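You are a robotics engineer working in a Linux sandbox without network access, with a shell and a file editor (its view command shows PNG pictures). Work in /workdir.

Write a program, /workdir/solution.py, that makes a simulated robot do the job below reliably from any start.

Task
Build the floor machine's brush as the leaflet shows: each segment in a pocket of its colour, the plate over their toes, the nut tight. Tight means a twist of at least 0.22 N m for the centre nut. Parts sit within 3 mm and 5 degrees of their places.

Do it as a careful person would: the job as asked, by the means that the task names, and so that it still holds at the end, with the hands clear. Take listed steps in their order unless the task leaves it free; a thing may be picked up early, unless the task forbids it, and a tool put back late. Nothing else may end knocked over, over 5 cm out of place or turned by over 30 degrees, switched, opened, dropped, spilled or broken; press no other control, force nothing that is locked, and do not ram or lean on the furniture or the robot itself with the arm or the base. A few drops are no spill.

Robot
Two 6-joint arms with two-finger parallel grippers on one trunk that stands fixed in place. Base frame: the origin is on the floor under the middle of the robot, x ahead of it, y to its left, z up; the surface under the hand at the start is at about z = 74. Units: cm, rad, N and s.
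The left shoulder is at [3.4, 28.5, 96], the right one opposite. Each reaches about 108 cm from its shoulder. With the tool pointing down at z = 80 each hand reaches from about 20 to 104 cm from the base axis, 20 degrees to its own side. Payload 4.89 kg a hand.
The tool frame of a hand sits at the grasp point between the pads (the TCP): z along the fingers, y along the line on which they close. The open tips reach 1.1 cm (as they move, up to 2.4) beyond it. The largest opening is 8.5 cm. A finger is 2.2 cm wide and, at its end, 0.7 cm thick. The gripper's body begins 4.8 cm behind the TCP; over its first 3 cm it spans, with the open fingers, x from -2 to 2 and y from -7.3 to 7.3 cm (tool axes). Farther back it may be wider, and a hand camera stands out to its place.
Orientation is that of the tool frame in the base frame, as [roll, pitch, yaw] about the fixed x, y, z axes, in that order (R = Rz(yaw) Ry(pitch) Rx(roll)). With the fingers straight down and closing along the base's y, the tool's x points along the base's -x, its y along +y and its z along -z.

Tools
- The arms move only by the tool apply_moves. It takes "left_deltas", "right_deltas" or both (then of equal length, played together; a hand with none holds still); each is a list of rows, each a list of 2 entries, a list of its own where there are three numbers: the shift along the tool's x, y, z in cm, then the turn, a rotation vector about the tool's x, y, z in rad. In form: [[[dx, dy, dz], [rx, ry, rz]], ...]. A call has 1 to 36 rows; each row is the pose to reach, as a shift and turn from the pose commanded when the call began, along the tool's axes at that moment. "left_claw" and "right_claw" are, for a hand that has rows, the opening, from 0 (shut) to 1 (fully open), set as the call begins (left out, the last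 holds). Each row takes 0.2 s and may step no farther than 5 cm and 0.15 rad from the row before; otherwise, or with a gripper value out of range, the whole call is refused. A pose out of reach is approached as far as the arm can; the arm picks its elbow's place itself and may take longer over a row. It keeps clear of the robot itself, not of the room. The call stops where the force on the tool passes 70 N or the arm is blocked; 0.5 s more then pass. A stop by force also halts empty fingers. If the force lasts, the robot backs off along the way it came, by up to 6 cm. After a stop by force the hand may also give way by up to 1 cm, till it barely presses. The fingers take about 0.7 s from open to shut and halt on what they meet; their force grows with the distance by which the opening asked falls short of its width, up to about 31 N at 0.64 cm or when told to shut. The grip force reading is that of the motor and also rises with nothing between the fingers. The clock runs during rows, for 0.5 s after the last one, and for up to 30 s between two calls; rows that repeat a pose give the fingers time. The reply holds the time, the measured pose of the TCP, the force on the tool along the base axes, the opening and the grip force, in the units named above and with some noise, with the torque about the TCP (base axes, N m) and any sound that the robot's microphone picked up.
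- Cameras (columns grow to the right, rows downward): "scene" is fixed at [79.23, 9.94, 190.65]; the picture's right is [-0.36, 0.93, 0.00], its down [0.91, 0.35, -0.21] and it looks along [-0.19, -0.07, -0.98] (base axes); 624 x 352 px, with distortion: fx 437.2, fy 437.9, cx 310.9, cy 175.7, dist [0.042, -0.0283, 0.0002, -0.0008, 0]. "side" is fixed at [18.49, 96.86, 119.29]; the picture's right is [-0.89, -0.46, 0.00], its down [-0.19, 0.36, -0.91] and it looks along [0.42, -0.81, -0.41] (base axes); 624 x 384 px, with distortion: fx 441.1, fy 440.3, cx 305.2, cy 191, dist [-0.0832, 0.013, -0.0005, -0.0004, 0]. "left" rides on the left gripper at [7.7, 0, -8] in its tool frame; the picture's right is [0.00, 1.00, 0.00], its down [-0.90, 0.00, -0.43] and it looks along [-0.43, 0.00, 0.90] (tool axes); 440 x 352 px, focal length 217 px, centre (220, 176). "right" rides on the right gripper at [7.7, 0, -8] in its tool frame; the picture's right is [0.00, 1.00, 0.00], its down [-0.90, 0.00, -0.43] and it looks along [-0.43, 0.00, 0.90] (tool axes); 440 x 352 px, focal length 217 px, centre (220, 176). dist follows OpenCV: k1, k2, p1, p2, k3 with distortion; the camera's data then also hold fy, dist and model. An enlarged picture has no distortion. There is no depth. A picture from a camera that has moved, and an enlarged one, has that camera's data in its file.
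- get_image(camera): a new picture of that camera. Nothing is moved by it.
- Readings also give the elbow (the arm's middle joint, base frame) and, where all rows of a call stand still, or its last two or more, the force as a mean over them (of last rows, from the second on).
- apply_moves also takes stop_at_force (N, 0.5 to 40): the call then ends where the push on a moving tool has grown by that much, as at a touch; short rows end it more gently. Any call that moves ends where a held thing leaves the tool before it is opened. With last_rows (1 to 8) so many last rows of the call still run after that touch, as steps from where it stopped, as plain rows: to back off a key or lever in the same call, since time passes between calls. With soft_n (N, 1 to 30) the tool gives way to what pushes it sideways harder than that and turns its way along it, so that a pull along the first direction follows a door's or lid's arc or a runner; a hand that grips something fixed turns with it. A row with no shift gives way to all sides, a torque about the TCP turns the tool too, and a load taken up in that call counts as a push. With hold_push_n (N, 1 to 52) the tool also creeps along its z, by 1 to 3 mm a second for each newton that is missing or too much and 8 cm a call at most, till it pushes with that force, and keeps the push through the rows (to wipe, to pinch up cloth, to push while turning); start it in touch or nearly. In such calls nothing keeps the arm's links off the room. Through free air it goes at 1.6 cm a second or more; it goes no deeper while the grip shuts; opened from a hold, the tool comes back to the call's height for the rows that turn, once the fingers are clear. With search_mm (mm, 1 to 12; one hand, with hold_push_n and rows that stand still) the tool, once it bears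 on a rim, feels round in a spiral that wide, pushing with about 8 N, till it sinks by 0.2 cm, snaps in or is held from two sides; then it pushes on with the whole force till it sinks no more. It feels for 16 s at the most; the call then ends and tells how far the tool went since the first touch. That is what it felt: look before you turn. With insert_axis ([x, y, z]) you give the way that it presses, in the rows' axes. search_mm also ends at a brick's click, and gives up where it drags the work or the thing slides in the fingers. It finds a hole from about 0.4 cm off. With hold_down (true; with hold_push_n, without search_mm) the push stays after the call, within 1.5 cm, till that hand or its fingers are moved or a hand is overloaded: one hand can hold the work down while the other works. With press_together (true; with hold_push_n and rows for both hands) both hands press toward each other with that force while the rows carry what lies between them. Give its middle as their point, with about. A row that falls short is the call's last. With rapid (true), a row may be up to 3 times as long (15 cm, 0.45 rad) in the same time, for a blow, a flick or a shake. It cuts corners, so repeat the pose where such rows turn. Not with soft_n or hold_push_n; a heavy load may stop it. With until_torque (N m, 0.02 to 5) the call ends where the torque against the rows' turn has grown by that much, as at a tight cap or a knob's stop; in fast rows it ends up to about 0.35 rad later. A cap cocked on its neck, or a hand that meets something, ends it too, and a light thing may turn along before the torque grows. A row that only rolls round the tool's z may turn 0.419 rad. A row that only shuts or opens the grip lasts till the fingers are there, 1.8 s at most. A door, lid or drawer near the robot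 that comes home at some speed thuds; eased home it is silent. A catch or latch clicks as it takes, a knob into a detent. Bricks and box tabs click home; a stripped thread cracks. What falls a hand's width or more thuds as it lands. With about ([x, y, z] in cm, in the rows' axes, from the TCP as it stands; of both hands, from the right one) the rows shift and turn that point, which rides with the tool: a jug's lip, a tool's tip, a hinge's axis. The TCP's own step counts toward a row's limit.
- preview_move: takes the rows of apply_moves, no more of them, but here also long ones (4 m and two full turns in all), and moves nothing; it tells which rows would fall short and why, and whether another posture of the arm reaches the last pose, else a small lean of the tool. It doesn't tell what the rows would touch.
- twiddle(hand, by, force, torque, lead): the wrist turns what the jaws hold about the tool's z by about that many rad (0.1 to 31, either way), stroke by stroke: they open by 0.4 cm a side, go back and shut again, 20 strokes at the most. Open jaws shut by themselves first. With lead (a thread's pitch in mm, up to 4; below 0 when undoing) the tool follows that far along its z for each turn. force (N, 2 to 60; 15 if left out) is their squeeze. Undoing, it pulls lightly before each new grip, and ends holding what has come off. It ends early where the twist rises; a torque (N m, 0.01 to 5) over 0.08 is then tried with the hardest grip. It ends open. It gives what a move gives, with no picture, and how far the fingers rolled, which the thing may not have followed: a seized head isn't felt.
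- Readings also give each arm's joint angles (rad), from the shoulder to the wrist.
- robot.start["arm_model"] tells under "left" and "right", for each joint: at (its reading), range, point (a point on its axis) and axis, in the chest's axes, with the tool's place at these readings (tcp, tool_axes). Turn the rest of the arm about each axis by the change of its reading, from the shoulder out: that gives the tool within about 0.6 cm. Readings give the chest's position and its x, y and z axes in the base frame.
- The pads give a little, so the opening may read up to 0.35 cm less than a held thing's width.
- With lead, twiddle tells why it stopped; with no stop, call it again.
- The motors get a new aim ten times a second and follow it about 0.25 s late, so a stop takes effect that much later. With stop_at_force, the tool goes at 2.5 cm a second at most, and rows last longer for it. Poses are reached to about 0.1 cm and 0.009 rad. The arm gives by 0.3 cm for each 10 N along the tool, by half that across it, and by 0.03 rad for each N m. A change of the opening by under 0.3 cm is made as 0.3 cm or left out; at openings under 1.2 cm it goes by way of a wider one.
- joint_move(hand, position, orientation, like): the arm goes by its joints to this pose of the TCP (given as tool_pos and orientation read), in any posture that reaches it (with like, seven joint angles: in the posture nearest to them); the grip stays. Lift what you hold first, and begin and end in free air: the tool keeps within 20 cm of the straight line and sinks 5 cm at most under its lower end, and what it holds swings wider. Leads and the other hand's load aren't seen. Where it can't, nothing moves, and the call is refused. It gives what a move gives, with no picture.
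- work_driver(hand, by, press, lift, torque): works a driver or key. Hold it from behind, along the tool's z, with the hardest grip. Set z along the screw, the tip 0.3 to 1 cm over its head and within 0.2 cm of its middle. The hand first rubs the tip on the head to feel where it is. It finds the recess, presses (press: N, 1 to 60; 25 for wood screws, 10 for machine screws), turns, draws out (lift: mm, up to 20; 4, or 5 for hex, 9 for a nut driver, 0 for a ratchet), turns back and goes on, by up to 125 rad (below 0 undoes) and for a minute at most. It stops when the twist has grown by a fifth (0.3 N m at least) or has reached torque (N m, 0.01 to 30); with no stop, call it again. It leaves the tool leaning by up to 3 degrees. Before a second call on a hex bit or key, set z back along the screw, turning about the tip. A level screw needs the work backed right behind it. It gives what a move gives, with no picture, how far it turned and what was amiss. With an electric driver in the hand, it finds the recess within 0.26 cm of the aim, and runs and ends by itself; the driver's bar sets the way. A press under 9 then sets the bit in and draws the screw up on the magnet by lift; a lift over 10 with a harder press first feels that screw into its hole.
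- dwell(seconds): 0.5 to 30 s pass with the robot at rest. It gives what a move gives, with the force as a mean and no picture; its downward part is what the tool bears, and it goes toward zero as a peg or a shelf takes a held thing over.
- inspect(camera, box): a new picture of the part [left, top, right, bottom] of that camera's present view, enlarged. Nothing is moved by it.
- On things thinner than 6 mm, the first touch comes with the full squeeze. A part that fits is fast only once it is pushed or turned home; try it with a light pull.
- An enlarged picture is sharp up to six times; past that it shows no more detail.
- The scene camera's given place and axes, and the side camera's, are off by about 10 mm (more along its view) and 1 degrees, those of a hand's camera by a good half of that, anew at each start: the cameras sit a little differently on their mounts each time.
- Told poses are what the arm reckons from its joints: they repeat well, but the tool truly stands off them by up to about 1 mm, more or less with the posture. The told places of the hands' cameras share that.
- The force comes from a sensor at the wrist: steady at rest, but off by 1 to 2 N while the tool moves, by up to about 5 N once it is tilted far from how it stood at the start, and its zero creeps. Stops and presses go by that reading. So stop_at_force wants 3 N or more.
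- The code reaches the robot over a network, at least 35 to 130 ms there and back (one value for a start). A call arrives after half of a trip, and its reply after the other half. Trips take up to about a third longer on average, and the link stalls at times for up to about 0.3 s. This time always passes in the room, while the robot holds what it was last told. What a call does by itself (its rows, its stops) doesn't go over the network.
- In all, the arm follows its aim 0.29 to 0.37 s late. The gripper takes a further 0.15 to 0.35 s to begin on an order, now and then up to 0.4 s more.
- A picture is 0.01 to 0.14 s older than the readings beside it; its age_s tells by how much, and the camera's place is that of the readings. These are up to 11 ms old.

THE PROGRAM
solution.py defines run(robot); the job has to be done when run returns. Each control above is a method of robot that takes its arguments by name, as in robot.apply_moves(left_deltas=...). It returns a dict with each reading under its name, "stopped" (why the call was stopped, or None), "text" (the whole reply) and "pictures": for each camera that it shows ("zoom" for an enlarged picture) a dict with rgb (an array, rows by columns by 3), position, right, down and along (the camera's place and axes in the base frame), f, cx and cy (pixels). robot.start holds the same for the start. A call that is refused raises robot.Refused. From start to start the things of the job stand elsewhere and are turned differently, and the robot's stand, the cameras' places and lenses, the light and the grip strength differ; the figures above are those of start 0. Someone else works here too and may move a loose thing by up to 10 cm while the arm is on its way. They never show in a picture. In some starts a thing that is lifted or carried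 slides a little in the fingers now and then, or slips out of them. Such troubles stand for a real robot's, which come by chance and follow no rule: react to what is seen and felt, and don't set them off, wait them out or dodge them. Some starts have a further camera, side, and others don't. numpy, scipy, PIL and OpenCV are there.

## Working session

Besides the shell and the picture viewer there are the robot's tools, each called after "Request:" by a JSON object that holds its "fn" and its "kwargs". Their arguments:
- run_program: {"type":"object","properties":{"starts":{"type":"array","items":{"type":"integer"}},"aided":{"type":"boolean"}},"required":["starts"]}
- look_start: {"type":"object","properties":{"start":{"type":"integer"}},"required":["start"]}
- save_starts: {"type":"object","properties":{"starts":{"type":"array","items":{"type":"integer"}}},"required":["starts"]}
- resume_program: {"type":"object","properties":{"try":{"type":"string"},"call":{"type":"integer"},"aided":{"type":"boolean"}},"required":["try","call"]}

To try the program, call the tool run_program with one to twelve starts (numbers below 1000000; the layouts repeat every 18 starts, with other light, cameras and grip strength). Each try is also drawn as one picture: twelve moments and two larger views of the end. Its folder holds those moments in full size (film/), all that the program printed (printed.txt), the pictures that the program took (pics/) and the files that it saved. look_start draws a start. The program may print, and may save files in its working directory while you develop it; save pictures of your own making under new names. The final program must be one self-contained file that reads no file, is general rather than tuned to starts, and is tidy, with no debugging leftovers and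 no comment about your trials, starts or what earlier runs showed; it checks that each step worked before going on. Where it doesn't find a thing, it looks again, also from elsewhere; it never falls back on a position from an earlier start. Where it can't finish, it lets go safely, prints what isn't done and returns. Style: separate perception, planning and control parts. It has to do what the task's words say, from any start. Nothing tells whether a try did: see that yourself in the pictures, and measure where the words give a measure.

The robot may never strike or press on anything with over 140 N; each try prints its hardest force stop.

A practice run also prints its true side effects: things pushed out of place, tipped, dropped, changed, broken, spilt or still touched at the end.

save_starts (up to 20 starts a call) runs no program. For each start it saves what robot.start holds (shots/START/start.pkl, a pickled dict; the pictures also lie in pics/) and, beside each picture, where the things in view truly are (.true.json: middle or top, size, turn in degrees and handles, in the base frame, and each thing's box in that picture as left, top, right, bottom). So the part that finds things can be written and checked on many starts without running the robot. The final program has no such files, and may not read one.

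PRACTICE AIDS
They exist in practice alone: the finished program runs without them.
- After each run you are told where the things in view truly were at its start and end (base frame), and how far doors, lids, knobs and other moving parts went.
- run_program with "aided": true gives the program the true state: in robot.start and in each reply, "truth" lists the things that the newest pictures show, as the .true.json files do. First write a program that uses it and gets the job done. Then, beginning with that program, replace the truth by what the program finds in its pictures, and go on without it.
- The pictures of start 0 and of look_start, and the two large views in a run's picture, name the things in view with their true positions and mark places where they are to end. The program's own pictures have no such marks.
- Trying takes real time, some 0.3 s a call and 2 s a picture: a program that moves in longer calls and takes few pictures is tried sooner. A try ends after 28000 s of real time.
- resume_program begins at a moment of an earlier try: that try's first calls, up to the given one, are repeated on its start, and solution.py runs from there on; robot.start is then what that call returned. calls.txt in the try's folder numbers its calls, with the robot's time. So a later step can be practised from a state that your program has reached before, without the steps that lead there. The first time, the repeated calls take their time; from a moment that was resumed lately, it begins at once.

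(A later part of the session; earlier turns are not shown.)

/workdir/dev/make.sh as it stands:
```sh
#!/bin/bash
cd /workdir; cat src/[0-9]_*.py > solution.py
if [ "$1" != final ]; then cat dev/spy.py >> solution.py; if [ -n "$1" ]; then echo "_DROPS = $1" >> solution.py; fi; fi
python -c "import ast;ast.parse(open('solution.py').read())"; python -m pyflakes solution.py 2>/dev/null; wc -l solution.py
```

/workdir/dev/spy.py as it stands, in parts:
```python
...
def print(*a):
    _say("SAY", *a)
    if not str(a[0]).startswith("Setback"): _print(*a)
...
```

```bash
cd /workdir && sed -n 1,260p src/5_*.py
```

```text
# ======================================================================================
# The job
# ======================================================================================

ROUNDS_PER_PART = 24
TIGHT_TORQUE = 0.32
STUD_SLACK = 0.25
SEGMENT_WINDOW, FINGERS_WINDOW, NUT_WINDOW = [110, 22, 330, 198], [165, 176, 275, 264], [140, 70, 300, 198]


class Job:
    """The steps of the job. `doubts` lists kinds of parts and places where they may lie amiss."""

    def __init__(self, robot):
        chest = np.eye(4)
        chest[:3, :3], chest[:3, 3] = np.transpose(robot.start["chest axes"]), robot.start["chest position"]
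        self.world = World()
        self.arms = {side: Arm(robot, side) for side in ("left", "right")}
        self.planner = Planner(self.world, {side: Linkage(robot.start["arm_model"][side], chest) for side in self.arms})
        self.busy_side, self.plan, self.doubts = "left", None, []

    def build(self):
        """Works through the parts in the leaflet's order, trying anew after each setback."""
        self.get_bearings()
        fewest, rounds = math.inf, 0
        while wanted := [kind for kind in KINDS for _ in range(self.world.wanted(kind))]:
            fewest, rounds = min(fewest, len(wanted)), 1 if len(wanted) < fewest else rounds + 1
            if rounds > ROUNDS_PER_PART:
                raise Unfinished(f"a {wanted[0]} part would not go to its place")
            try:
                self.advance(wanted[0])
            except Setback as setback:
                print(f"Setback with a {wanted[0]} part: {setback}")
                self.doubts += filter(None, [setback.doubt])

    def advance(self, kind):
        """Makes one journey with a part: to its place, or to a better spot on the table."""
        self.free_hands()
        while self.doubts:
            self.scan(*self.doubts.pop(), doubtful=True)
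        self.search(kind)
        if self.world.filled and not self.world.fitted:
            self.check_segments()
        if not self.world.wanted(kind):
            return
        self.plan = self.planner.next_plan(kind, self.busy_side)
        if self.plan is None:
            self.drag_free(kind)
            return
        arm = self.engage(self.plan.side)
        self.sight_part(arm)
        self.pick_up(arm)
        if self.plan.relay:
            self.set_down(arm)
        else:
            {"plate": self.fit_plate, "nut": self.fit_nut}.get(kind, self.fit_segment)(arm)

    def left_to_do(self):
        empty = len(POCKETS) - len(self.world.filled)
        return ([f"{empty} of the segments are not in their pockets"] * (empty > 0)
                + ["the plate is not on"] * self.world.wanted("plate")
                + ["the nut is not tight"] * self.world.wanted("nut"))

    def finish(self):
        """Sets down what is still held and draws both hands clear."""
        for arm in sorted(self.arms.values(), key=lambda arm: arm.side != self.busy_side):
            for step in (self.set_down, self.let_go, self.rest):
                try:
                    if arm.load is not None or step == self.rest:
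                        step(arm)
                except (Setback, Unfinished, arm.robot.Refused) as trouble:
                    print(f"While clearing the {arm.side} hand: {trouble}")

    # ---- Moving about ----

    def go(self, arm, goal, opening=None):
        arm.follow(self.planner.route(arm.side, arm.pose, goal, arm.balls), opening)

    def go_over(self, arm, goal):
        """Carries the hand's load to a safe height above this pose of the hand."""
        self.go(arm, self.planner.risen(arm.side, goal, arm.balls, LIFT))

    def rise(self, arm, height=LIFT):
        """Lifts the hand and its load straight up till they are this high over the table."""
        goal = self.planner.risen(arm.side, arm.pose, arm.balls, height)
        if goal[2, 3] - arm.pose[2, 3] > 1:
            arm.shift_to(goal)

    def rest(self, arm):
        goal = self.planner.rest_pose(arm.side)
        if spacing(arm.pose, goal) > 2:
            self.rise(arm)
            self.go(arm, goal)

    def engage(self, side):
        """Sends the other arm to its rest and returns this one."""
        self.rest(self.arms[other_side(side)])
        self.busy_side = side
        return self.arms[side]

    def touch(self, arm, contact, opening):
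        """Comes down from above, with the fingers at this opening, till they bear on something near this pose."""
        self.rise(arm)
        self.go(arm, self.planner.risen(arm.side, contact, arm.balls, LIFT + 2), opening)
        arm.set_fingers(opening)
        arm.lower(contact, 4)

    def view(self, arm, target, distance, aim, like=None):
        like = level_pose(0, 0, 0, yaw_of(arm.pose)) @ FINGERS_DOWN if like is None else like
        self.go(arm, self.planner.viewpoint(arm.side, np.asarray(target, float), distance, aim, like, arm.balls))

    def view_from(self, arm, target, distance, turn, pitch):
        """Brings the camera to bear on the target, turned and pitched so far from the arm's easiest posture."""
        easiest = self.planner.linkages[arm.side].posture(make_pose(target) @ FINGERS_DOWN)[0] + math.pi
        like = level_pose(0, 0, 0, easiest + turn) @ FINGERS_DOWN @ make_pose(turn=(0, pitch, 0))
        self.view(arm, target, distance, 0.25, like)

    # ---- Finding out where things are ----

    def get_bearings(self):
        """Finds the disc and the leaflet, calibrates both hand cameras on the disc, and lists the parts."""
        world, pictures = self.world, []
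        for x, y, lean in ((42, 28, 0.0), (50, 33, 0.35), (42, 16, 0.15), (58, 24, 0.2)):
            for arm, sign in zip(self.arms.values(), (1, -1)):
                lookout = level_pose(x, sign * y, world.table + 38, math.pi) @ FINGERS_DOWN
                self.go(arm, lookout @ make_pose(turn=(0, -lean, 0)), FULL_OPENING)
                pictures.append((arm, arm.look()))
            if len(pictures) >= 4 and self.spot_disc_and_leaflet([picture for _, picture in pictures]):
                break
        else:
            raise Unfinished("the disc and the leaflet were not both found")
        faces = [self.calibrate(self.engage(side)) for side in ("right", "left")]
        world.disc[2, 3] = np.mean(faces)
        world.table = world.leaflet[2, 3] = world.disc[2, 3] - DISC_THICKNESS
        for arm, picture in pictures:
            picture.pose = picture.told @ arm.mount
        pictures = [picture for _, picture in pictures]
        world.leaflet = fit_outline(pictures, [LEAFLET_BOARD], world.leaflet, (2, 2, 0, 0, 0, 0.1), 2.0).pose
        self.list_parts(pictures)
        for kind in KINDS:
            self.search(kind)

    def spot_disc_and_leaflet(self, pictures):
        """Notes roughly where both stand; returns whether both show in the pictures."""
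        world = self.world
        world.leaflet = find_leaflet(pictures, world.table)
        guesses = [(picture, find_disc(picture, world.table + DISC_THICKNESS)) for picture in pictures]
        fits = [fit_outline([picture], disc_shapes(), guess, (2, 2, 0, 0, 0, 0.2), 1.5)
                for picture, guess in guesses if guess is not None]
        best = max(fits, key=lambda fit: sum(fit.agreed.values()), default=None)
        world.disc = best.pose if best and best.support("mark") > 0.4 else None
        return world.disc is not None and world.leaflet is not None

    def calibrate(self, arm):
        """Finds how the hand's camera truly sits, from several views of the disc; returns the disc's height."""
        views = ((-1.5, 0.0, (0, 5)), (-0.7, 0.45, (-4, 0)), (0.0, 0.0, (0, -7)), (0.0, 0.1, (0, 7)),
                 (0.7, -0.3, (-3, 0)), (1.5, 0.1, (0, -5)))
        for _ in range(3):
            pictures, discs = [], []
            for turn, pitch, aside in views:
                self.view_from(arm, self.world.disc[:3, 3] + (*aside, 0), 26, turn, pitch)
                picture = arm.look()
                disc = self.rough_disc(picture)
                if disc is not None:
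                    self.world.disc = disc
                    pictures.append(picture)
                    discs.append(disc)
            if len(pictures) >= 4:
                mount, disc, misfit = calibrate_camera(pictures, discs)
                if misfit < 0.6:
                    arm.mount, self.world.disc = mount, disc
                    return disc[2, 3]
        raise Unfinished(f"the {arm.side} hand's camera could not be calibrated")

    def rough_disc(self, picture):
        """The disc as found in a wide picture, with its pockets numbered as before. Or None."""
        known = self.world.disc
        disc = find_disc(picture, known[2, 3])
        if disc is None:
            return None
        return level_pose(*disc[:3, 3], yaw_of(known) + wrap(yaw_of(disc) - yaw_of(known), math.pi / 2))

    def measure_disc(self, arm, pictures, *signs):
        """Fits the disc to close pictures; returns whether the shapes named bear the fit out."""
        world = self.world
        if arm.load is not None:
            pictures = [picture.without(placed(arm.load.shapes, picture.tool)) for picture in pictures]
        fit = fit_outline(pictures, disc_shapes(world.filled), world.disc, (1, 1, 0, 0, 0, 0.1), 0.7)
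        if fit.support(*signs) < 0.6 or fit.sought.get("rim", math.inf) < 40 and "rim" in signs:
            return False
        world.disc = fit.pose
        return True

    def find_disc_again(self, arm):
        """Looks for the disc from higher up."""
        world = self.world
        self.view(arm, world.disc[:3, 3], 40, 0.1)
        picture = arm.look()
        disc = self.rough_disc(picture)
        if disc is not None:
            guesses = [disc @ level_pose(0, 0, 0, quarters * math.pi / 2) for quarters in (0, 1, -1, 2)]
            fits = [fit_outline([picture], disc_shapes(world.filled), guess, (2, 2, 0, 0, 0, 0.2), 1.5)
                    for guess in guesses]
            world.disc = max(fits, key=lambda fit: round(fit.support("mark", "block"), 1)).pose

    def less_leaflet(self, picture):
        return picture.without(placed([LEAFLET_BULK], self.world.leaflet))

    def standing_parts(self, picture, kind):
        """The parts of this kind that a picture shows standing on the table."""
        world = self.world
        picture = self.less_leaflet(picture).without(placed(disc_shapes(world.filled)[1:], world.disc))
        return [part for part in find_parts(picture, kind, world.table) if spacing(part.pose, world.disc) > DISC_RADIUS]

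    def list_parts(self, pictures):
        parts = [part for picture in pictures for kind in KINDS for part in self.standing_parts(picture, kind)]
        for part in sorted(parts, key=lambda part: (not part.is_segment, -part.rating)):
            self.world.note(part)

    def evidence(self, picture, kind, ignored=None):
        return Evidence(self.less_leaflet(picture), kind, self.world.shapes(ignored))

    def search(self, kind):
        """Looks all over the table and the disc till no part of this kind is missing."""
        world = self.world
        sides = (1, -1) if self.busy_side == "left" else (-1, 1)
        offsets = [(x, side * y) for side in sides for x, y in ((-8, 22), (-5, 45), (18, 45), (18, 25))]
        for x, y in [*offsets, (0, 0), (-20, 0)]:
            if world.lacks(kind):
                self.scan(kind, world.disc[:3, 3] + (x, y, 0))
        between_pockets = transform(level_pose(0, 0, 0, math.pi / 8), cylinder(10, 2, sides=len(POCKETS)))
        for spot in transform(world.disc, [3 * UP, *between_pockets]):
            if world.lacks(kind):
                self.survey(self.engage(self.busy_side), kind, spot, [])

    def scan(self, kind, place, doubtful=False):
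        """Looks down on a place and surveys what lies there unaccounted for."""
        world = self.world
        arm = self.engage(self.busy_side if doubtful or abs(place[1]) < 12 else "left" if place[1] > 0 else "right")
        self.rise(arm, LIFT + 6)
        try:
            self.view_from(arm, (*place[:2], world.table), 34, 0.0, 0.1)
        except Setback:
            return
        picture = arm.look()
        self.measure_disc(arm, [picture], "rim")
        world.loose = [part for part in world.loose if not is_gone(picture, part)]
        for sought in dict.fromkeys((kind, *COLOURS)):
            evidence = self.evidence(picture, sought)
            if sought == "plate" and world.lacks(sought) and evidence.rate(world.clamping_plate()) > 0.4:
                self.take_in(replace(world.clamping_plate(), surveyed=True, fallen=True))
            spots = [part.middle for part in self.standing_parts(picture, sought) if sought not in COLOURS]
            for spot in spots + evidence.spots(world.table, world.disc):
                nearby = doubtful and sought in COLOURS and np.linalg.norm(spot[:2] - place[:2]) < 12
                if nearby or world.lacks(sought):
                    self.survey(arm, sought, spot, [picture])

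    def survey(self, arm, kind, spot, pictures):
```

```bash
cd /workdir && sed -n 261,520p src/5_*.py
```

```text
        """Looks at a spot from several sides and takes in the part that lies there, if one does."""
        if abs(spot[1]) > 25:
            arm = self.engage("left" if spot[1] > 0 else "right")
        for turn in (-2.4, -1.2, 0.0, 1.2, 2.4) if kind == "nut" else (0.0, -1.9, 1.9):
            try:
                self.view_from(arm, spot, 24, turn, -0.25)
            except Setback:
                continue
            pictures = [*pictures, arm.look(NUT_WINDOW if kind == "nut" else None)]
        if len(pictures) > 1:
            part = locate_part([self.evidence(picture, kind) for picture in pictures], kind, spot, self.world.table)
            if part is not None:
                self.take_in(part)

    def take_in(self, part, sides=None):
        """Notes a part: as fitted if it looks and feels (to one of these arms) to be in its place, else as loose."""
        world = self.world
        world.forget_at(part)
        name, home = world.home_under(part) or (None, None)
        if home is not None and abs(self.feel_top(part.kind, home, sides or self.arms)) < 0.2:
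            (world.filled if part.is_segment else world.fitted).add(name)
        else:
            world.note_surveyed(part)

    def feel_top(self, kind, place, sides):
        """Feels for the top of a part that should be in this place; returns by how much it stands too high."""
        side, contact = self.planner.touch_pose(kind, place, sides)
        arm = self.engage(side)
        self.touch(arm, contact, TOUCHES[kind][0])
        excess = arm.pose[2, 3] - contact[2, 3]
        self.rise(arm, LIFT + 2)
        return excess

    # ---- Taking parts up and setting them down ----

    def lose_track(self, part, reason):
        """Forgets where the part is, and returns a setback that has it sought."""
        self.world.loose.remove(part)
        return Setback(reason, (part.kind, part.middle))

    def sight_part(self, arm):
        """Hovers over the part till it shows where expected, and fits the plan to it as seen there."""
        world = self.world
        for _ in range(4):
            part = self.plan.part
            self.go(arm, self.plan.hover, self.plan.grip.opening)
            picture = arm.look()
            standing = [] if part.fallen else self.standing_parts(picture, part.kind)
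            seen = min(standing, key=lambda other: spacing(other.pose, part.pose), default=None)
            if seen is None or spacing(seen.pose, part.pose) > 2.5:
                least = 0.25 if part.is_segment else -0.2
                if part.surveyed and self.evidence(picture, part.kind, part).rate(part) > least:
                    return
                break
            if not part.is_segment:
                seen.pose = level_pose(*seen.pose[:3, 3], yaw_of(part.pose))
            world.loose[world.loose.index(part)] = seen
            self.plan = replace(self.plan, part=seen)
            if spacing(seen.pose, part.pose) < 1.2 and angle_between(seen.pose, part.pose) < 0.2:
                if self.planner.pick_cost(self.plan) < math.inf:
                    return
            plan = self.planner.plan(seen, self.plan.pocket)
            if plan is None or plan.side != arm.side:
                raise Setback("it lies otherwise than it seemed")
            self.plan = plan
        raise self.lose_track(self.plan.part, "it is not where it was")

    def pick_up(self, arm):
        """Feels its way round the part, makes sure of it by the fingers' opening, and lifts it."""
        plan = self.plan
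        arm.shift_to(plan.grasp @ make_pose((0, 0, -6)))
        touched = arm.feel_to(plan.grasp, 6, 0.35)
        if touched and plan.awkward and np.linalg.norm(arm.pose[:3, 3] - plan.grasp[:3, 3]) < 0.5:
            arm.shift_to(arm.pose @ make_pose((0, 0, -0.4)))
            touched = False
        if touched or not arm.take(plan.grip):
            arm.set_fingers(plan.grip.opening)
            arm.shift_to(plan.hover)
            raise self.lose_track(plan.part, "the fingers met something" if touched else "the fingers missed it")
        self.world.loose.remove(plan.part)
        arm.shift_to(plan.lifted)
        self.rise(arm)

    def set_down(self, arm):
        """Lays the held part on a free spot of the table."""
        self.rise(arm)
        spot = self.planner.free_spot(self.plan)
        if spot is None:
            raise Unfinished("there is no free spot to set a part down")
        part, goal = Part(arm.load.kind, spot), spot @ self.plan.grip.held
        self.go_over(arm, goal)
        arm.lower(goal, 4)
        arm.release()
        if self.plan.awkward:
            self.doubts.append((part.kind, part.middle))
        else:
            self.world.note(part)
        self.rise(arm)

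    def drag_free(self, kind):
        """Drags a part that the fingers cannot get round into the open, with their tips on top of it."""
        part = next(iter(self.world.loose_of(kind)), None)
        if part is None:
            raise Unfinished(f"a {kind} part was not found")
        plan = self.planner.drag_plan(part)
        if plan is None:
            raise self.lose_track(part, "it seems to lie where the hands cannot get at it")
        side, contact, shift = plan
        arm = self.engage(side)
        self.touch(arm, contact, 0)
        self.world.loose.remove(part)
        arm.drag(shift, 5)
        self.rise(arm, LIFT + 2)
        self.survey(arm, kind, part.middle + shift, [])

    def let_go(self, arm):
        """Lowers the held part onto whatever is under it and opens the fingers."""
        arm.feel_to(shifted(arm.pose, (self.world.table + 2 - arm.pose[2, 3]) * UP), 4, 0.5)
        arm.release()

    def free_hands(self):
        for arm in self.arms.values():
            if arm.load is not None:
                self.set_down(arm)

    # ---- Fitting parts ----

    def measure_hold(self, arm, picture):
        """Finds where the part sits in the fingers, and makes sure that it has not slid far."""
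        planned = picture.tool @ np.linalg.inv(self.plan.grip.held)
        fit = fit_held(picture, arm.load.kind, planned, (0.5, 0.5, 0, 0, 0, 0))
        support = 0.8 if arm.load.is_segment else 0.5
        slack = 0.25 if arm.load.kind == "nut" else 0.4
        if fit.support("block", "toe", "hole", "ring") < support or spacing(fit.pose, planned) > slack:
            raise Setback("it has slid in the fingers")
        arm.load.pose = relative(picture.tool, fit.pose)

    def press_home(self, arm, place, clear, slack):
        """Lowers the held part into its place from `clear` above.

        If it stops more than `slack` too high, the place is felt for. Returns by how much the hand ends too high.
        """
        goal = place @ np.linalg.inv(arm.load.pose)
        self.go_over(arm, goal)
        arm.lower(goal, 7, clear)
        if slack < arm.pose[2, 3] - goal[2, 3] < clear - 0.2:
            arm.feel_for_hole(9, 3)
            if arm.pose[2, 3] - goal[2, 3] > slack:
                arm.feel_to(shifted(arm.pose, (goal[2, 3] - 0.9 - arm.pose[2, 3]) * UP), 12, 0.15)
        return arm.pose[2, 3] - goal[2, 3]

    def fit_segment(self, arm):
        """Measures the held segment and its pocket in one picture, and seats it there."""
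        world, pocket = self.world, self.plan.pocket
        for _ in range(2):
            mark = transform(world.disc, mark_shape(pocket).corners.mean(axis=0))
            self.view(arm, mark, 21.5, 0.05, world.disc @ seat(pocket) @ self.plan.grip.held)
            picture = arm.look(SEGMENT_WINDOW)
            self.measure_hold(arm, picture)
            if not self.measure_disc(arm, [picture], f"mark {pocket}"):
                self.find_disc_again(arm)
            elif -0.4 < self.press_home(arm, world.disc @ seat(pocket) @ make_pose((0.06, 0, 0)), 1.3, 0.15) <= 0.15:
                arm.release()
                world.filled.add(pocket)
                return
            self.rise(arm)
        raise Setback("it would not go into its pocket")

    def check_segments(self):
        """Looks down on the whole disc and makes sure that each filled pocket holds its segment upright."""
        world, arm = self.world, self.engage(self.busy_side)
        self.rise(arm)
        self.view(arm, world.disc[:3, 3], 34, 0.18)
        picture = arm.look()
        if not self.measure_disc(arm, [picture], "rim"):
            self.find_disc_again(arm)
            picture = arm.look()
        for colour in COLOURS:
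            ratings = {pocket: self.evidence(picture, colour, pocket).rate(world.seated(pocket))
                       for pocket in world.filled if pocket_colour(pocket) == colour}
            worst = min(ratings, key=ratings.get, default=None)
            stray = not world.lacks(colour) and self.evidence(picture, colour).area_over(world.disc) > 2
            if ratings and (stray or ratings[worst] < -0.3):
                world.filled.remove(worst)
                raise Setback(f"a {colour} segment is not upright in its pocket", (colour, world.seated(worst).middle))

    def fit_on_stud(self, arm, height, clear):
        """Puts the held plate or nut over the stud, down to this height above the disc's face.

        Returns by how much the hand ends too high, as it does if the part has slid down in the fingers.
        """
        world = self.world
        for _ in range(3):
            self.measure_hold(arm, arm.look(FINGERS_WINDOW))
            place = self.planner.stud_place(arm.side, arm.pose, self.plan.grip, height)
            self.go_over(arm, place @ self.plan.grip.held)
            if not self.measure_disc(arm, [arm.look()], "rim"):
                self.find_disc_again(arm)
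            excess = self.press_home(arm, level_pose(*world.disc[:2, 3], place[2, 3], yaw_of(place)), clear, STUD_SLACK)
            if -0.4 < excess < 1.2:
                return excess
            self.rise(arm)
        raise Setback("it would not go over the stud")

    def fit_plate(self, arm):
        """Lays the plate over the stud and feels whether it lies on the toes."""
        self.fit_on_stud(arm, TOE_HEIGHT, STUD_HEIGHT - TOE_HEIGHT + 0.5)
        arm.release()
        self.take_in(replace(self.world.clamping_plate(), surveyed=True, fallen=True), [arm.side])

    def fit_nut(self, arm):
        """Starts the nut on the stud and screws it tight; backs it off and goes on if it binds too high."""
        start = STUD_HEIGHT - 0.6
        excess = self.fit_on_stud(arm, start, 1.5)
        top, travel = arm.pose[2, 3] - excess, start - TOE_HEIGHT - PLATE_HEIGHT
        if excess > STUD_SLACK:
            arm.release()
            if arm.feel_to(shifted(arm.pose, -excess * UP), 6, 0.35) or not arm.take(self.plan.grip):
                arm.release()
                raise Setback("it is not on the stud", ("nut", self.world.disc[:3, 3]))
        for _ in range(3):
            tight = self.screw_down(arm, top, travel)
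            around, opening = arm.pose, arm.width
            gap = self.feel_top("nut", shifted(self.world.disc, (TOE_HEIGHT + PLATE_HEIGHT) * UP), [arm.side])
            if tight and abs(gap) < 0.25:
                self.world.fitted.add("nut")
                return
            if gap < -0.25:
                raise Setback("it is not on the stud", ("nut", self.world.disc[:3, 3]))
            self.go(arm, self.planner.risen(arm.side, around, arm.balls, LIFT + 2), opening)
            arm.feel_to(around, 6, 0.35)
            arm.twist(-7, 1.0)
            top, travel = arm.pose[2, 3], gap + 0.14
        raise Unfinished("the nut did not come tight")

    def screw_down(self, arm, top, travel):
        """Turns the nut, following it down from `top`; returns whether it stood firm against the torque."""
        turned = 0.0
        for _ in range(6):
            rolled, met = arm.twist(20, TIGHT_TORQUE)
            if met and rolled < 0.5:
                return True
            turned += rolled
            sunk = min(turned / (2 * math.pi) * THREAD_PITCH_MM / 10, travel)
            arm.shift_to(shifted(arm.pose, (top - sunk - arm.pose[2, 3]) * UP))
        return False


def run(robot):
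    """Builds the brush, draws the hands clear and tells what, if anything, is not done."""
    job = Job(robot)
    try:
        job.build()
    except (Unfinished, Setback, robot.Refused) as trouble:
        print(f"Stopped: {trouble}")
    finally:
        job.finish()
    missing = job.left_to_do()
    print("Not done: " + "; ".join(missing) if missing else "The brush is built.")
```

```bash
cd /workdir && cat > solution.py <<'E'
def run(robot):
    print(robot.start["text"][:900])
E
```

```text
(no output)
```

Request:
{"fn": "resume_program", "kwargs": {"try": "025_start8000", "call": 274}}

```text
start 8000: the program ran to its end; ended at 635 s after 0 calls; force stops 1, the hardest at 70 N; side effects: brush segment is still touched; picture: runs/027_start8000/film.png
truly, at the start (base frame, cm): brush disc middle [59.3, 8.3, 76.5], turned -83.0 degrees; brush segment middle [48.2, 28.8, 76.5], turned -16.0 degrees; brush segment middle [50.2, 42.5, 76.5], turned -155.0 degrees; brush segment middle [45.0, -18.8, 76.5], turned -8.0 degrees; brush segment middle [48.2, 51.8, 76.5], turned -33.0 degrees; brush segment middle [70.5, -13.3, 76.5], turned 139.0 degrees; brush segment middle [68.4, -42.4, 76.5], turned 57.0 degrees; brush segment middle [61.0, 56.8, 76.5], turned 22.0 degrees; brush segment middle [62.5, -29.6, 76.5], turned 98.0 degrees; clamp plate middle [74.5, 39.9, 74.8], turned 90.0 degrees; centre nut middle [84.2, -22.7, 74.8], turned -91.0 degrees; brush leaflet middle [87.3, 11.5, 87.3], turned -88.0 degrees
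truly, at the end (base frame, cm): brush disc middle [59.7, 8.4, 76.5], turned -84.0 degrees; brush segment middle [68.1, 9.2, 77.9], turned 6.0 degrees; brush segment middle [53.1, 13.7, 77.9], turned 141.0 degrees; brush segment middle [60.6, -0.1, 77.9], turned -84.0 degrees; brush segment middle [54.3, 1.7, 77.9], turned -129.0 degrees; brush segment middle [51.2, 7.5, 77.9], turned -174.0 degrees; brush segment middle [65.0, 15.0, 77.9], turned 51.0 degrees; brush segment middle [58.8, 16.9, 77.9], turned 96.0 degrees; brush segment middle [66.3, 3.0, 77.9], turned -38.0 degrees; clamp plate middle [74.5, 39.9, 74.8], turned 90.0 degrees; centre nut middle [84.2, -22.7, 74.8], turned -91.0 degrees; brush leaflet middle [87.3, 11.5, 87.3], turned -88.0 degrees
time: 635.5
left_tool_pos: [53.89, 1.25, 79.31]
left_orientation: [3.138, 0.004, 0.894]
left_wrist_force: [0.2, 0.3, 0.6]
left_mean force: [-0.16, -0.01, 5.81]
left_moment: [0.04, -0.12, 0.01]
left_width: 2.51
left_finger_force: 27.3
left_joint angles: [0.489, 0.592, 0.0, 1.766, 2.361, 1.567, -1.759]
left_elbow: [26.58, 30.2, 131.31]
right_tool_pos: [36.18, -52.48, 107.95]
right_orientation: [3.141, 0.002, -3.138]
right_wrist_force: [0.6, 0.6, 0.1]
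right_mean force: [0.8, 0.78, 0.6]
right_moment: [-0.1, 0.03, -0.01]
right_width: 4.32
right_finger_force: 0.1
right_joint angles: [-0.768, -0.496, 0.0, 2.098, 1.602, 1.569, -0.771]
right_elbow: [-8.0, -27.49, 133.39]
left joints allow a turn about the tool's z of: [1.222, -4.712]
the left tool went since the first touch: [0.01, -0.02, 0.2]
chest position: [-0.01, 0.01, 96.02]
chest axes: [[1.0, 0.0, 0.0], [0.0, 1.0, 0.0], [0.0, 0.0, 1.0]]
sto
```

```bash
cd /workdir && cat > solution.py <<'E'
def run(robot):
    s = robot.start
    print(s["stopped"], {k: s[k] for k in s if k.split("_")[-1] in ("pos", "width", "force", "mean force")})
E
```

```text
(no output)
```

Request:
{"fn": "resume_program", "kwargs": {"try": "025_start8000", "call": 203}}

```text
start 8000: the program ran to its end; ended at 470 s after 0 calls; force stops 0; side effects: brush segment is still touched; picture: runs/028_start8000/film.png
truly, at the start (base frame, cm): brush disc middle [59.3, 8.3, 76.5], turned -83.0 degrees; brush segment middle [48.2, 28.8, 76.5], turned -16.0 degrees; brush segment middle [50.2, 42.5, 76.5], turned -155.0 degrees; brush segment middle [45.0, -18.8, 76.5], turned -8.0 degrees; brush segment middle [48.2, 51.8, 76.5], turned -33.0 degrees; brush segment middle [70.5, -13.3, 76.5], turned 139.0 degrees; brush segment middle [68.4, -42.4, 76.5], turned 57.0 degrees; brush segment middle [61.0, 56.8, 76.5], turned 22.0 degrees; brush segment middle [62.5, -29.6, 76.5], turned 98.0 degrees; clamp plate middle [74.5, 39.9, 74.8], turned 90.0 degrees; centre nut middle [84.2, -22.7, 74.8], turned -91.0 degrees; brush leaflet middle [87.3, 11.5, 87.3], turned -88.0 degrees
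truly, at the end (base frame, cm): brush disc middle [59.7, 8.4, 76.5], turned -84.0 degrees; brush segment middle [68.1, 9.2, 77.9], turned 6.0 degrees; brush segment middle [50.2, 42.5, 76.5], turned -155.0 degrees; brush segment middle [60.6, -0.1, 77.9], turned -84.0 degrees; brush segment middle [48.2, 51.8, 76.5], turned -33.0 degrees; brush segment middle [51.2, 7.5, 77.9], turned -174.0 degrees; brush segment middle [57.9, -11.1, 76.5], turned 98.0 degrees; brush segment middle [58.8, 16.9, 77.9], turned 96.0 degrees; brush segment middle [66.2, 3.1, 87.3], turned -39.0 degrees; clamp plate middle [74.5, 39.9, 74.8], turned 90.0 degrees; centre nut middle [84.2, -22.7, 74.8], turned -91.0 degrees; brush leaflet middle [87.3, 11.5, 87.3], turned -88.0 degrees
None {'left_tool_pos': [36.24, 52.54, 107.98], 'left_wrist_force': [0.7, -0.3, 0.0], 'left_mean force': [0.58, -0.48, 0.0], 'left_width': 4.32, 'left_finger_force': 0.0, 'right_tool_pos': [66.71, 2.61, 88.86], 'right_wrist_force': [0.0, 0.3, -0.5], 'right_mean force': [-0.07, 0.68, -0.21], 'right_width': 2.59, 'right_finger_force': 26.8}
```

Request:
{"fn": "resume_program", "kwargs": {"try": "025_start8000", "call": 273}}

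```text
start 8000: the program ran to its end; ended at 635 s after 0 calls; force stops 0; side effects: brush disc is still touched; brush segment is still touched; picture: runs/029_start8000/film.png
truly, at the start (base frame, cm): brush disc middle [59.3, 8.3, 76.5], turned -83.0 degrees; brush segment middle [48.2, 28.8, 76.5], turned -16.0 degrees; brush segment middle [50.2, 42.5, 76.5], turned -155.0 degrees; brush segment middle [45.0, -18.8, 76.5], turned -8.0 degrees; brush segment middle [48.2, 51.8, 76.5], turned -33.0 degrees; brush segment middle [70.5, -13.3, 76.5], turned 139.0 degrees; brush segment middle [68.4, -42.4, 76.5], turned 57.0 degrees; brush segment middle [61.0, 56.8, 76.5], turned 22.0 degrees; brush segment middle [62.5, -29.6, 76.5], turned 98.0 degrees; clamp plate middle [74.5, 39.9, 74.8], turned 90.0 degrees; centre nut middle [84.2, -22.7, 74.8], turned -91.0 degrees; brush leaflet middle [87.3, 11.5, 87.3], turned -88.0 degrees
truly, at the end (base frame, cm): brush disc middle [59.7, 8.4, 76.5], turned -84.0 degrees; brush segment middle [68.1, 9.2, 77.9], turned 6.0 degrees; brush segment middle [53.1, 13.7, 77.9], turned 141.0 degrees; brush segment middle [60.6, -0.1, 77.9], turned -84.0 degrees; brush segment middle [54.3, 1.7, 78.0], turned -129.0 degrees; brush segment middle [51.2, 7.5, 77.9], turned -174.0 degrees; brush segment middle [65.0, 15.0, 77.9], turned 51.0 degrees; brush segment middle [58.8, 16.9, 77.9], turned 96.0 degrees; brush segment middle [66.3, 3.0, 77.9], turned -38.0 degrees; clamp plate middle [74.5, 39.9, 74.8], turned 90.0 degrees; centre nut middle [84.2, -22.7, 74.8], turned -91.0 degrees; brush leaflet middle [87.3, 11.5, 87.3], turned -88.0 degrees
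stopped in row 13 (left hand): the force on the tool changed by as much as was asked; the commanded pose now lies on the row's line, as far along as the tool got {'left_tool_pos': [53.93, 1.25, 78.52], 'left_wrist_force': [0.4, 0.2, 0.2], 'left_width': 3.0, 'left_finger_force': 27.8, 'right_tool_pos': [36.15, -52.49, 107.97], 'right_wrist_force': [0.8, 0.7, 0.8], 'right_width': 4.32, 'right_finger_force': 0.0}
```

Request:
{"fn": "resume_program", "kwargs": {"try": "025_start8000", "call": 274}}

```text
start 8000: the program ran to its end; ended at 635 s after 0 calls; force stops 1, the hardest at 70 N; side effects: brush segment is still touched; picture: runs/030_start8000/film.png
truly, at the start (base frame, cm): brush disc middle [59.3, 8.3, 76.5], turned -83.0 degrees; brush segment middle [48.2, 28.8, 76.5], turned -16.0 degrees; brush segment middle [50.2, 42.5, 76.5], turned -155.0 degrees; brush segment middle [45.0, -18.8, 76.5], turned -8.0 degrees; brush segment middle [48.2, 51.8, 76.5], turned -33.0 degrees; brush segment middle [70.5, -13.3, 76.5], turned 139.0 degrees; brush segment middle [68.4, -42.4, 76.5], turned 57.0 degrees; brush segment middle [61.0, 56.8, 76.5], turned 22.0 degrees; brush segment middle [62.5, -29.6, 76.5], turned 98.0 degrees; clamp plate middle [74.5, 39.9, 74.8], turned 90.0 degrees; centre nut middle [84.2, -22.7, 74.8], turned -91.0 degrees; brush leaflet middle [87.3, 11.5, 87.3], turned -88.0 degrees
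truly, at the end (base frame, cm): brush disc middle [59.7, 8.4, 76.5], turned -84.0 degrees; brush segment middle [68.1, 9.2, 77.9], turned 6.0 degrees; brush segment middle [53.1, 13.7, 77.9], turned 141.0 degrees; brush segment middle [60.6, -0.1, 77.9], turned -84.0 degrees; brush segment middle [54.3, 1.7, 77.9], turned -129.0 degrees; brush segment middle [51.2, 7.5, 77.9], turned -174.0 degrees; brush segment middle [65.0, 15.0, 77.9], turned 51.0 degrees; brush segment middle [58.8, 16.9, 77.9], turned 96.0 degrees; brush segment middle [66.3, 3.0, 77.9], turned -38.0 degrees; clamp plate middle [74.5, 39.9, 74.8], turned 90.0 degrees; centre nut middle [84.2, -22.7, 74.8], turned -91.0 degrees; brush leaflet middle [87.3, 11.5, 87.3], turned -88.0 degrees
stopped in row 5 (left hand): the force on the tool passed its limit at 70 N (the readings are from after the stop); the commanded pose is now the measured one {'left_tool_pos': [53.89, 1.25, 79.31], 'left_wrist_force': [0.2, 0.3, 0.6], 'left_mean force': [-0.16, -0.01, 5.81], 'left_width': 2.51, 'left_finger_force': 27.3, 'right_tool_pos': [36.18, -52.48, 107.95], 'right_wrist_force': [0.6, 0.6, 0.1], 'right_mean force': [0.8, 0.78, 0.6], 'right_width': 4.32, 'right_finger_force': 0.1}
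```

```bash
cd /workdir && sed -n 1,50p src/1_shapes.py; grep -l "SPIRAL\|search_mm" runs/*/trace.txt | wc -l; grep -h "search_mm" runs/02[0-6]*/trace.txt | cut -c1-260 | head -30
```

```text
# ======================================================================================
# The things' shapes
# ======================================================================================
# Disc: origin in the middle of its upper face, x through a red pocket.
# Segment: origin under its middle, x from toe to heel. Plate and nut: origin under the hole.
# Leaflet: origin in the middle of its lower edge, x toward its stand.

NOMINAL_TABLE = 74.0
COLOURS = ("red", "blue")
KINDS = (*COLOURS, "plate", "nut")
POCKETS = range(8)
DISC_RADIUS, DISC_THICKNESS = 14.03, 1.4
MARK_RADIUS, SEAT_RADIUS, POCKET_HALF_WIDTH = 9.5, 8.5, 1.9
WALL_HEIGHT, TOE_HEIGHT, STUD_HEIGHT, STUD_RADIUS = 0.8, 0.8, 3.7, 0.4
SEGMENT_HEIGHT, BLOCK_MIDDLE = 5.1, 0.6
PLATE_RADIUS, PLATE_HEIGHT, BOSS_RADIUS, HOLE_RADIUS = 5.0, 1.6, 1.6, 0.43
NUT_RADIUS, NUT_HEIGHT, COLLAR_HEIGHT, BRASS_RADIUS = 1.8, 1.6, 0.3, 0.6
THREAD_PITCH_MM = 1.25
FULL_OPENING = 8.53
LEAFLET_HALF_WIDTH, LEAFLET_HEIGHT, LEAFLET_SLANT, LEAFLET_DEPTH = 21.0, 26.5, 13.4, 19.3


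@dataclass
class Shape:
    """A convex piece of a thing: its corners, what shows on either side of its outline, and
    how exactly that outline follows them. A flat piece shows only from the side that it is `facing`:
    1 for the thing's upper side, -1 for its underside."""

    name: str
    corners: np.ndarray
    inside: str = None
    outside: str = None
    sigma: float = 0.02
    facing: int = 0


def box(x0, x1, half_width, z0, z1):
    return np.array(list(itertools.product((x0, x1), (-half_width, half_width), (z0, z1))), float)


def cylinder(radius, *heights, sides=72):
    angles = np.arange(sides) * 2 * math.pi / sides
    return np.array([(radius * math.cos(a), radius * math.sin(a), z) for z in heights for a in angles])


def placed(shapes, pose):
    return [replace(shape, corners=transform(pose, shape.corners)) for shape in shapes]


def segment_shapes(colour):
73
[113 254s]    apply_moves {'hold_push_n': 9, 'search_mm': 3} [86.41, 0.8, 78.93] w 2.99  
[121 271s]    apply_moves {'hold_push_n': 9, 'search_mm': 3} [86.41, 0.81, 78.95] w 2.99 stopped in row 11 (left hand): it sank and bears again, or is held from two sides; the commanded pose is now t 
[300 689s]    apply_moves {'hold_push_n': 9, 'search_mm': 3} [83.45, 6.89, 78.82] w 2.99 stopped in row 10 (right hand): it sank and bears again, or is held from two sides; the commanded pose is now  
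[47 103s]    apply_moves {'hold_push_n': 9, 'search_mm': 3} [57.58, 6.54, 78.67] w 2.99  
[118 281s]    apply_moves {'hold_push_n': 9, 'search_mm': 3} [67.32, -1.73, 78.69] w 2.99  
[188 456s]    apply_moves {'hold_push_n': 9, 'search_mm': 3} [64.39, 4.45, 78.64] w 2.99 stopped in row 12 (left hand): it sank and bears again, or is held from two sides; the commanded pose is now t 
[364 899s]    apply_moves {'hold_push_n': 9, 'search_mm': 3} [65.41, -7.95, 78.59] w 2.99  
[131 301s]    apply_moves {'hold_push_n': 9, 'search_mm': 3} [63.92, 8.25, 78.7] w 3.0 stopped in row 20 (right hand): it sank and bears again, or is held from two sides; the commanded pose is now  
[370 899s]    apply_moves {'hold_push_n': 9, 'search_mm': 3} [61.79, 1.83, 78.88] w 3.0  
[378 932s]    apply_moves {'hold_push_n': 9, 'search_mm': 3} [61.94, 2.01, 78.89] w 3.0  
[438 1091s]    apply_moves {'hold_push_n': 9, 'search_mm': 3} [55.08, 8.04, 79.04] w 3.17 stopped in row 20 (left hand): it sank and bears again, or is held from two sides; the commanded pose is now t 
[293 702s]    apply_moves {'hold_push_n': 9, 'search_mm': 3} [55.9, -10.14, 78.99] w 3.0  
[367 871s]    apply_moves {'hold_push_n': 9, 'search_mm': 3} [62.18, -3.67, 79.05] w 3.19 stopped in row 20 (left hand): it sank and bears again, or is held from two sides; the commanded pose is now t 
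[306 725s]    apply_moves {'hold_push_n': 9, 'search_mm': 3} [71.97, -15.18, 78.69] w 3.0  
[200 436s]    apply_moves {'hold_push_n': 9, 'search_mm': 3} [61.73, -12.19, 79.07] w 3.2 stopped in row 18 (left hand): it sank and bears again, or is held from two sides; the commanded pose is now t 
[48 104s]    apply_moves {'hold_push_n': 9, 'search_mm': 3} [67.01, -1.72, 78.71] w 3.01  
[203 451s]    apply_moves {'hold_push_n': 9, 'search_mm': 3} [57.88, -2.52, 81.31] w 3.53 stopped in row 15 (right hand): it sank and bears again, or is held from two sides; the commanded pose is now  
[47 102s]    apply_moves {'hold_push_n': 9, 'search_mm': 3} [55.44, -1.24, 78.56] w 3.0  
[115 272s]    apply_moves {'hold_push_n': 9, 'search_mm': 3} [61.27, 14.73, 78.56] w 3.0  
[132 324s]    apply_moves {'hold_push_n': 9, 'search_mm': 3} [61.72, 2.05, 78.64] w 3.0  
[241 543s]    apply_moves {'hold_push_n': 9, 'search_mm': 3} [71.06, -3.76, 78.83] w 2.99  
[249 575s]    apply_moves {'hold_push_n': 9, 'search_mm': 3} [71.16, -4.04, 78.82] w 2.99  
[275 659s]    apply_moves {'hold_push_n': 9, 'search_mm': 3} [71.3, -4.3, 78.57] w 2.99  
[346 835s]    apply_moves {'hold_push_n': 9, 'search_mm': 3} [55.96, -10.12, 78.94] w 2.99  
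[454 1080s]    apply_moves {'hold_push_n': 9, 'search_mm': 3} [62.41, -4.0, 81.17] w 3.52 stopped in row 10 (right hand): it sank and bears again, or is held from two sides; the commanded pose is now  
[129 280s]    apply_moves {'hold_push_n': 9, 'search_mm': 3} [58.93, -2.49, 78.52] w 2.99  
[163 356s]    apply_moves {'hold_push_n': 9, 'search_mm': 3} [71.83, -15.5, 78.53] w 2.99 stopped in row 10 (left hand): it sank and bears again, or is held from two sides; the commanded pose is now t 
[116 238s]    apply_moves {'hold_push_n': 9, 'search_mm': 3} [84.69, 6.0, 78.6] w 3.01 stopped in row 10 (left hand): it sank and bears again, or is held from two sides; the commanded pose is now t 
[220 493s]    apply_moves {'hold_push_n': 9, 'search_mm': 3} [75.66, 5.8, 78.83] w 3.2  
[66 140s]    apply_moves {'hold_push_n': 9, 'search_mm': 3} [58.28, -20.68, 78.6] w 3.01 stopped in row 10 (left hand): it sank and bears again, or is held from two sides; the commanded pose is now t 
```

```bash
cd /workdir && dev/make.sh final && md5sum solution.py dev/solution_final.py
```

```text
1994 solution.py
dd4ca701bad436cf8bffb0d245a3b375  solution.py
dd4ca701bad436cf8bffb0d245a3b375  dev/solution_final.py
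```

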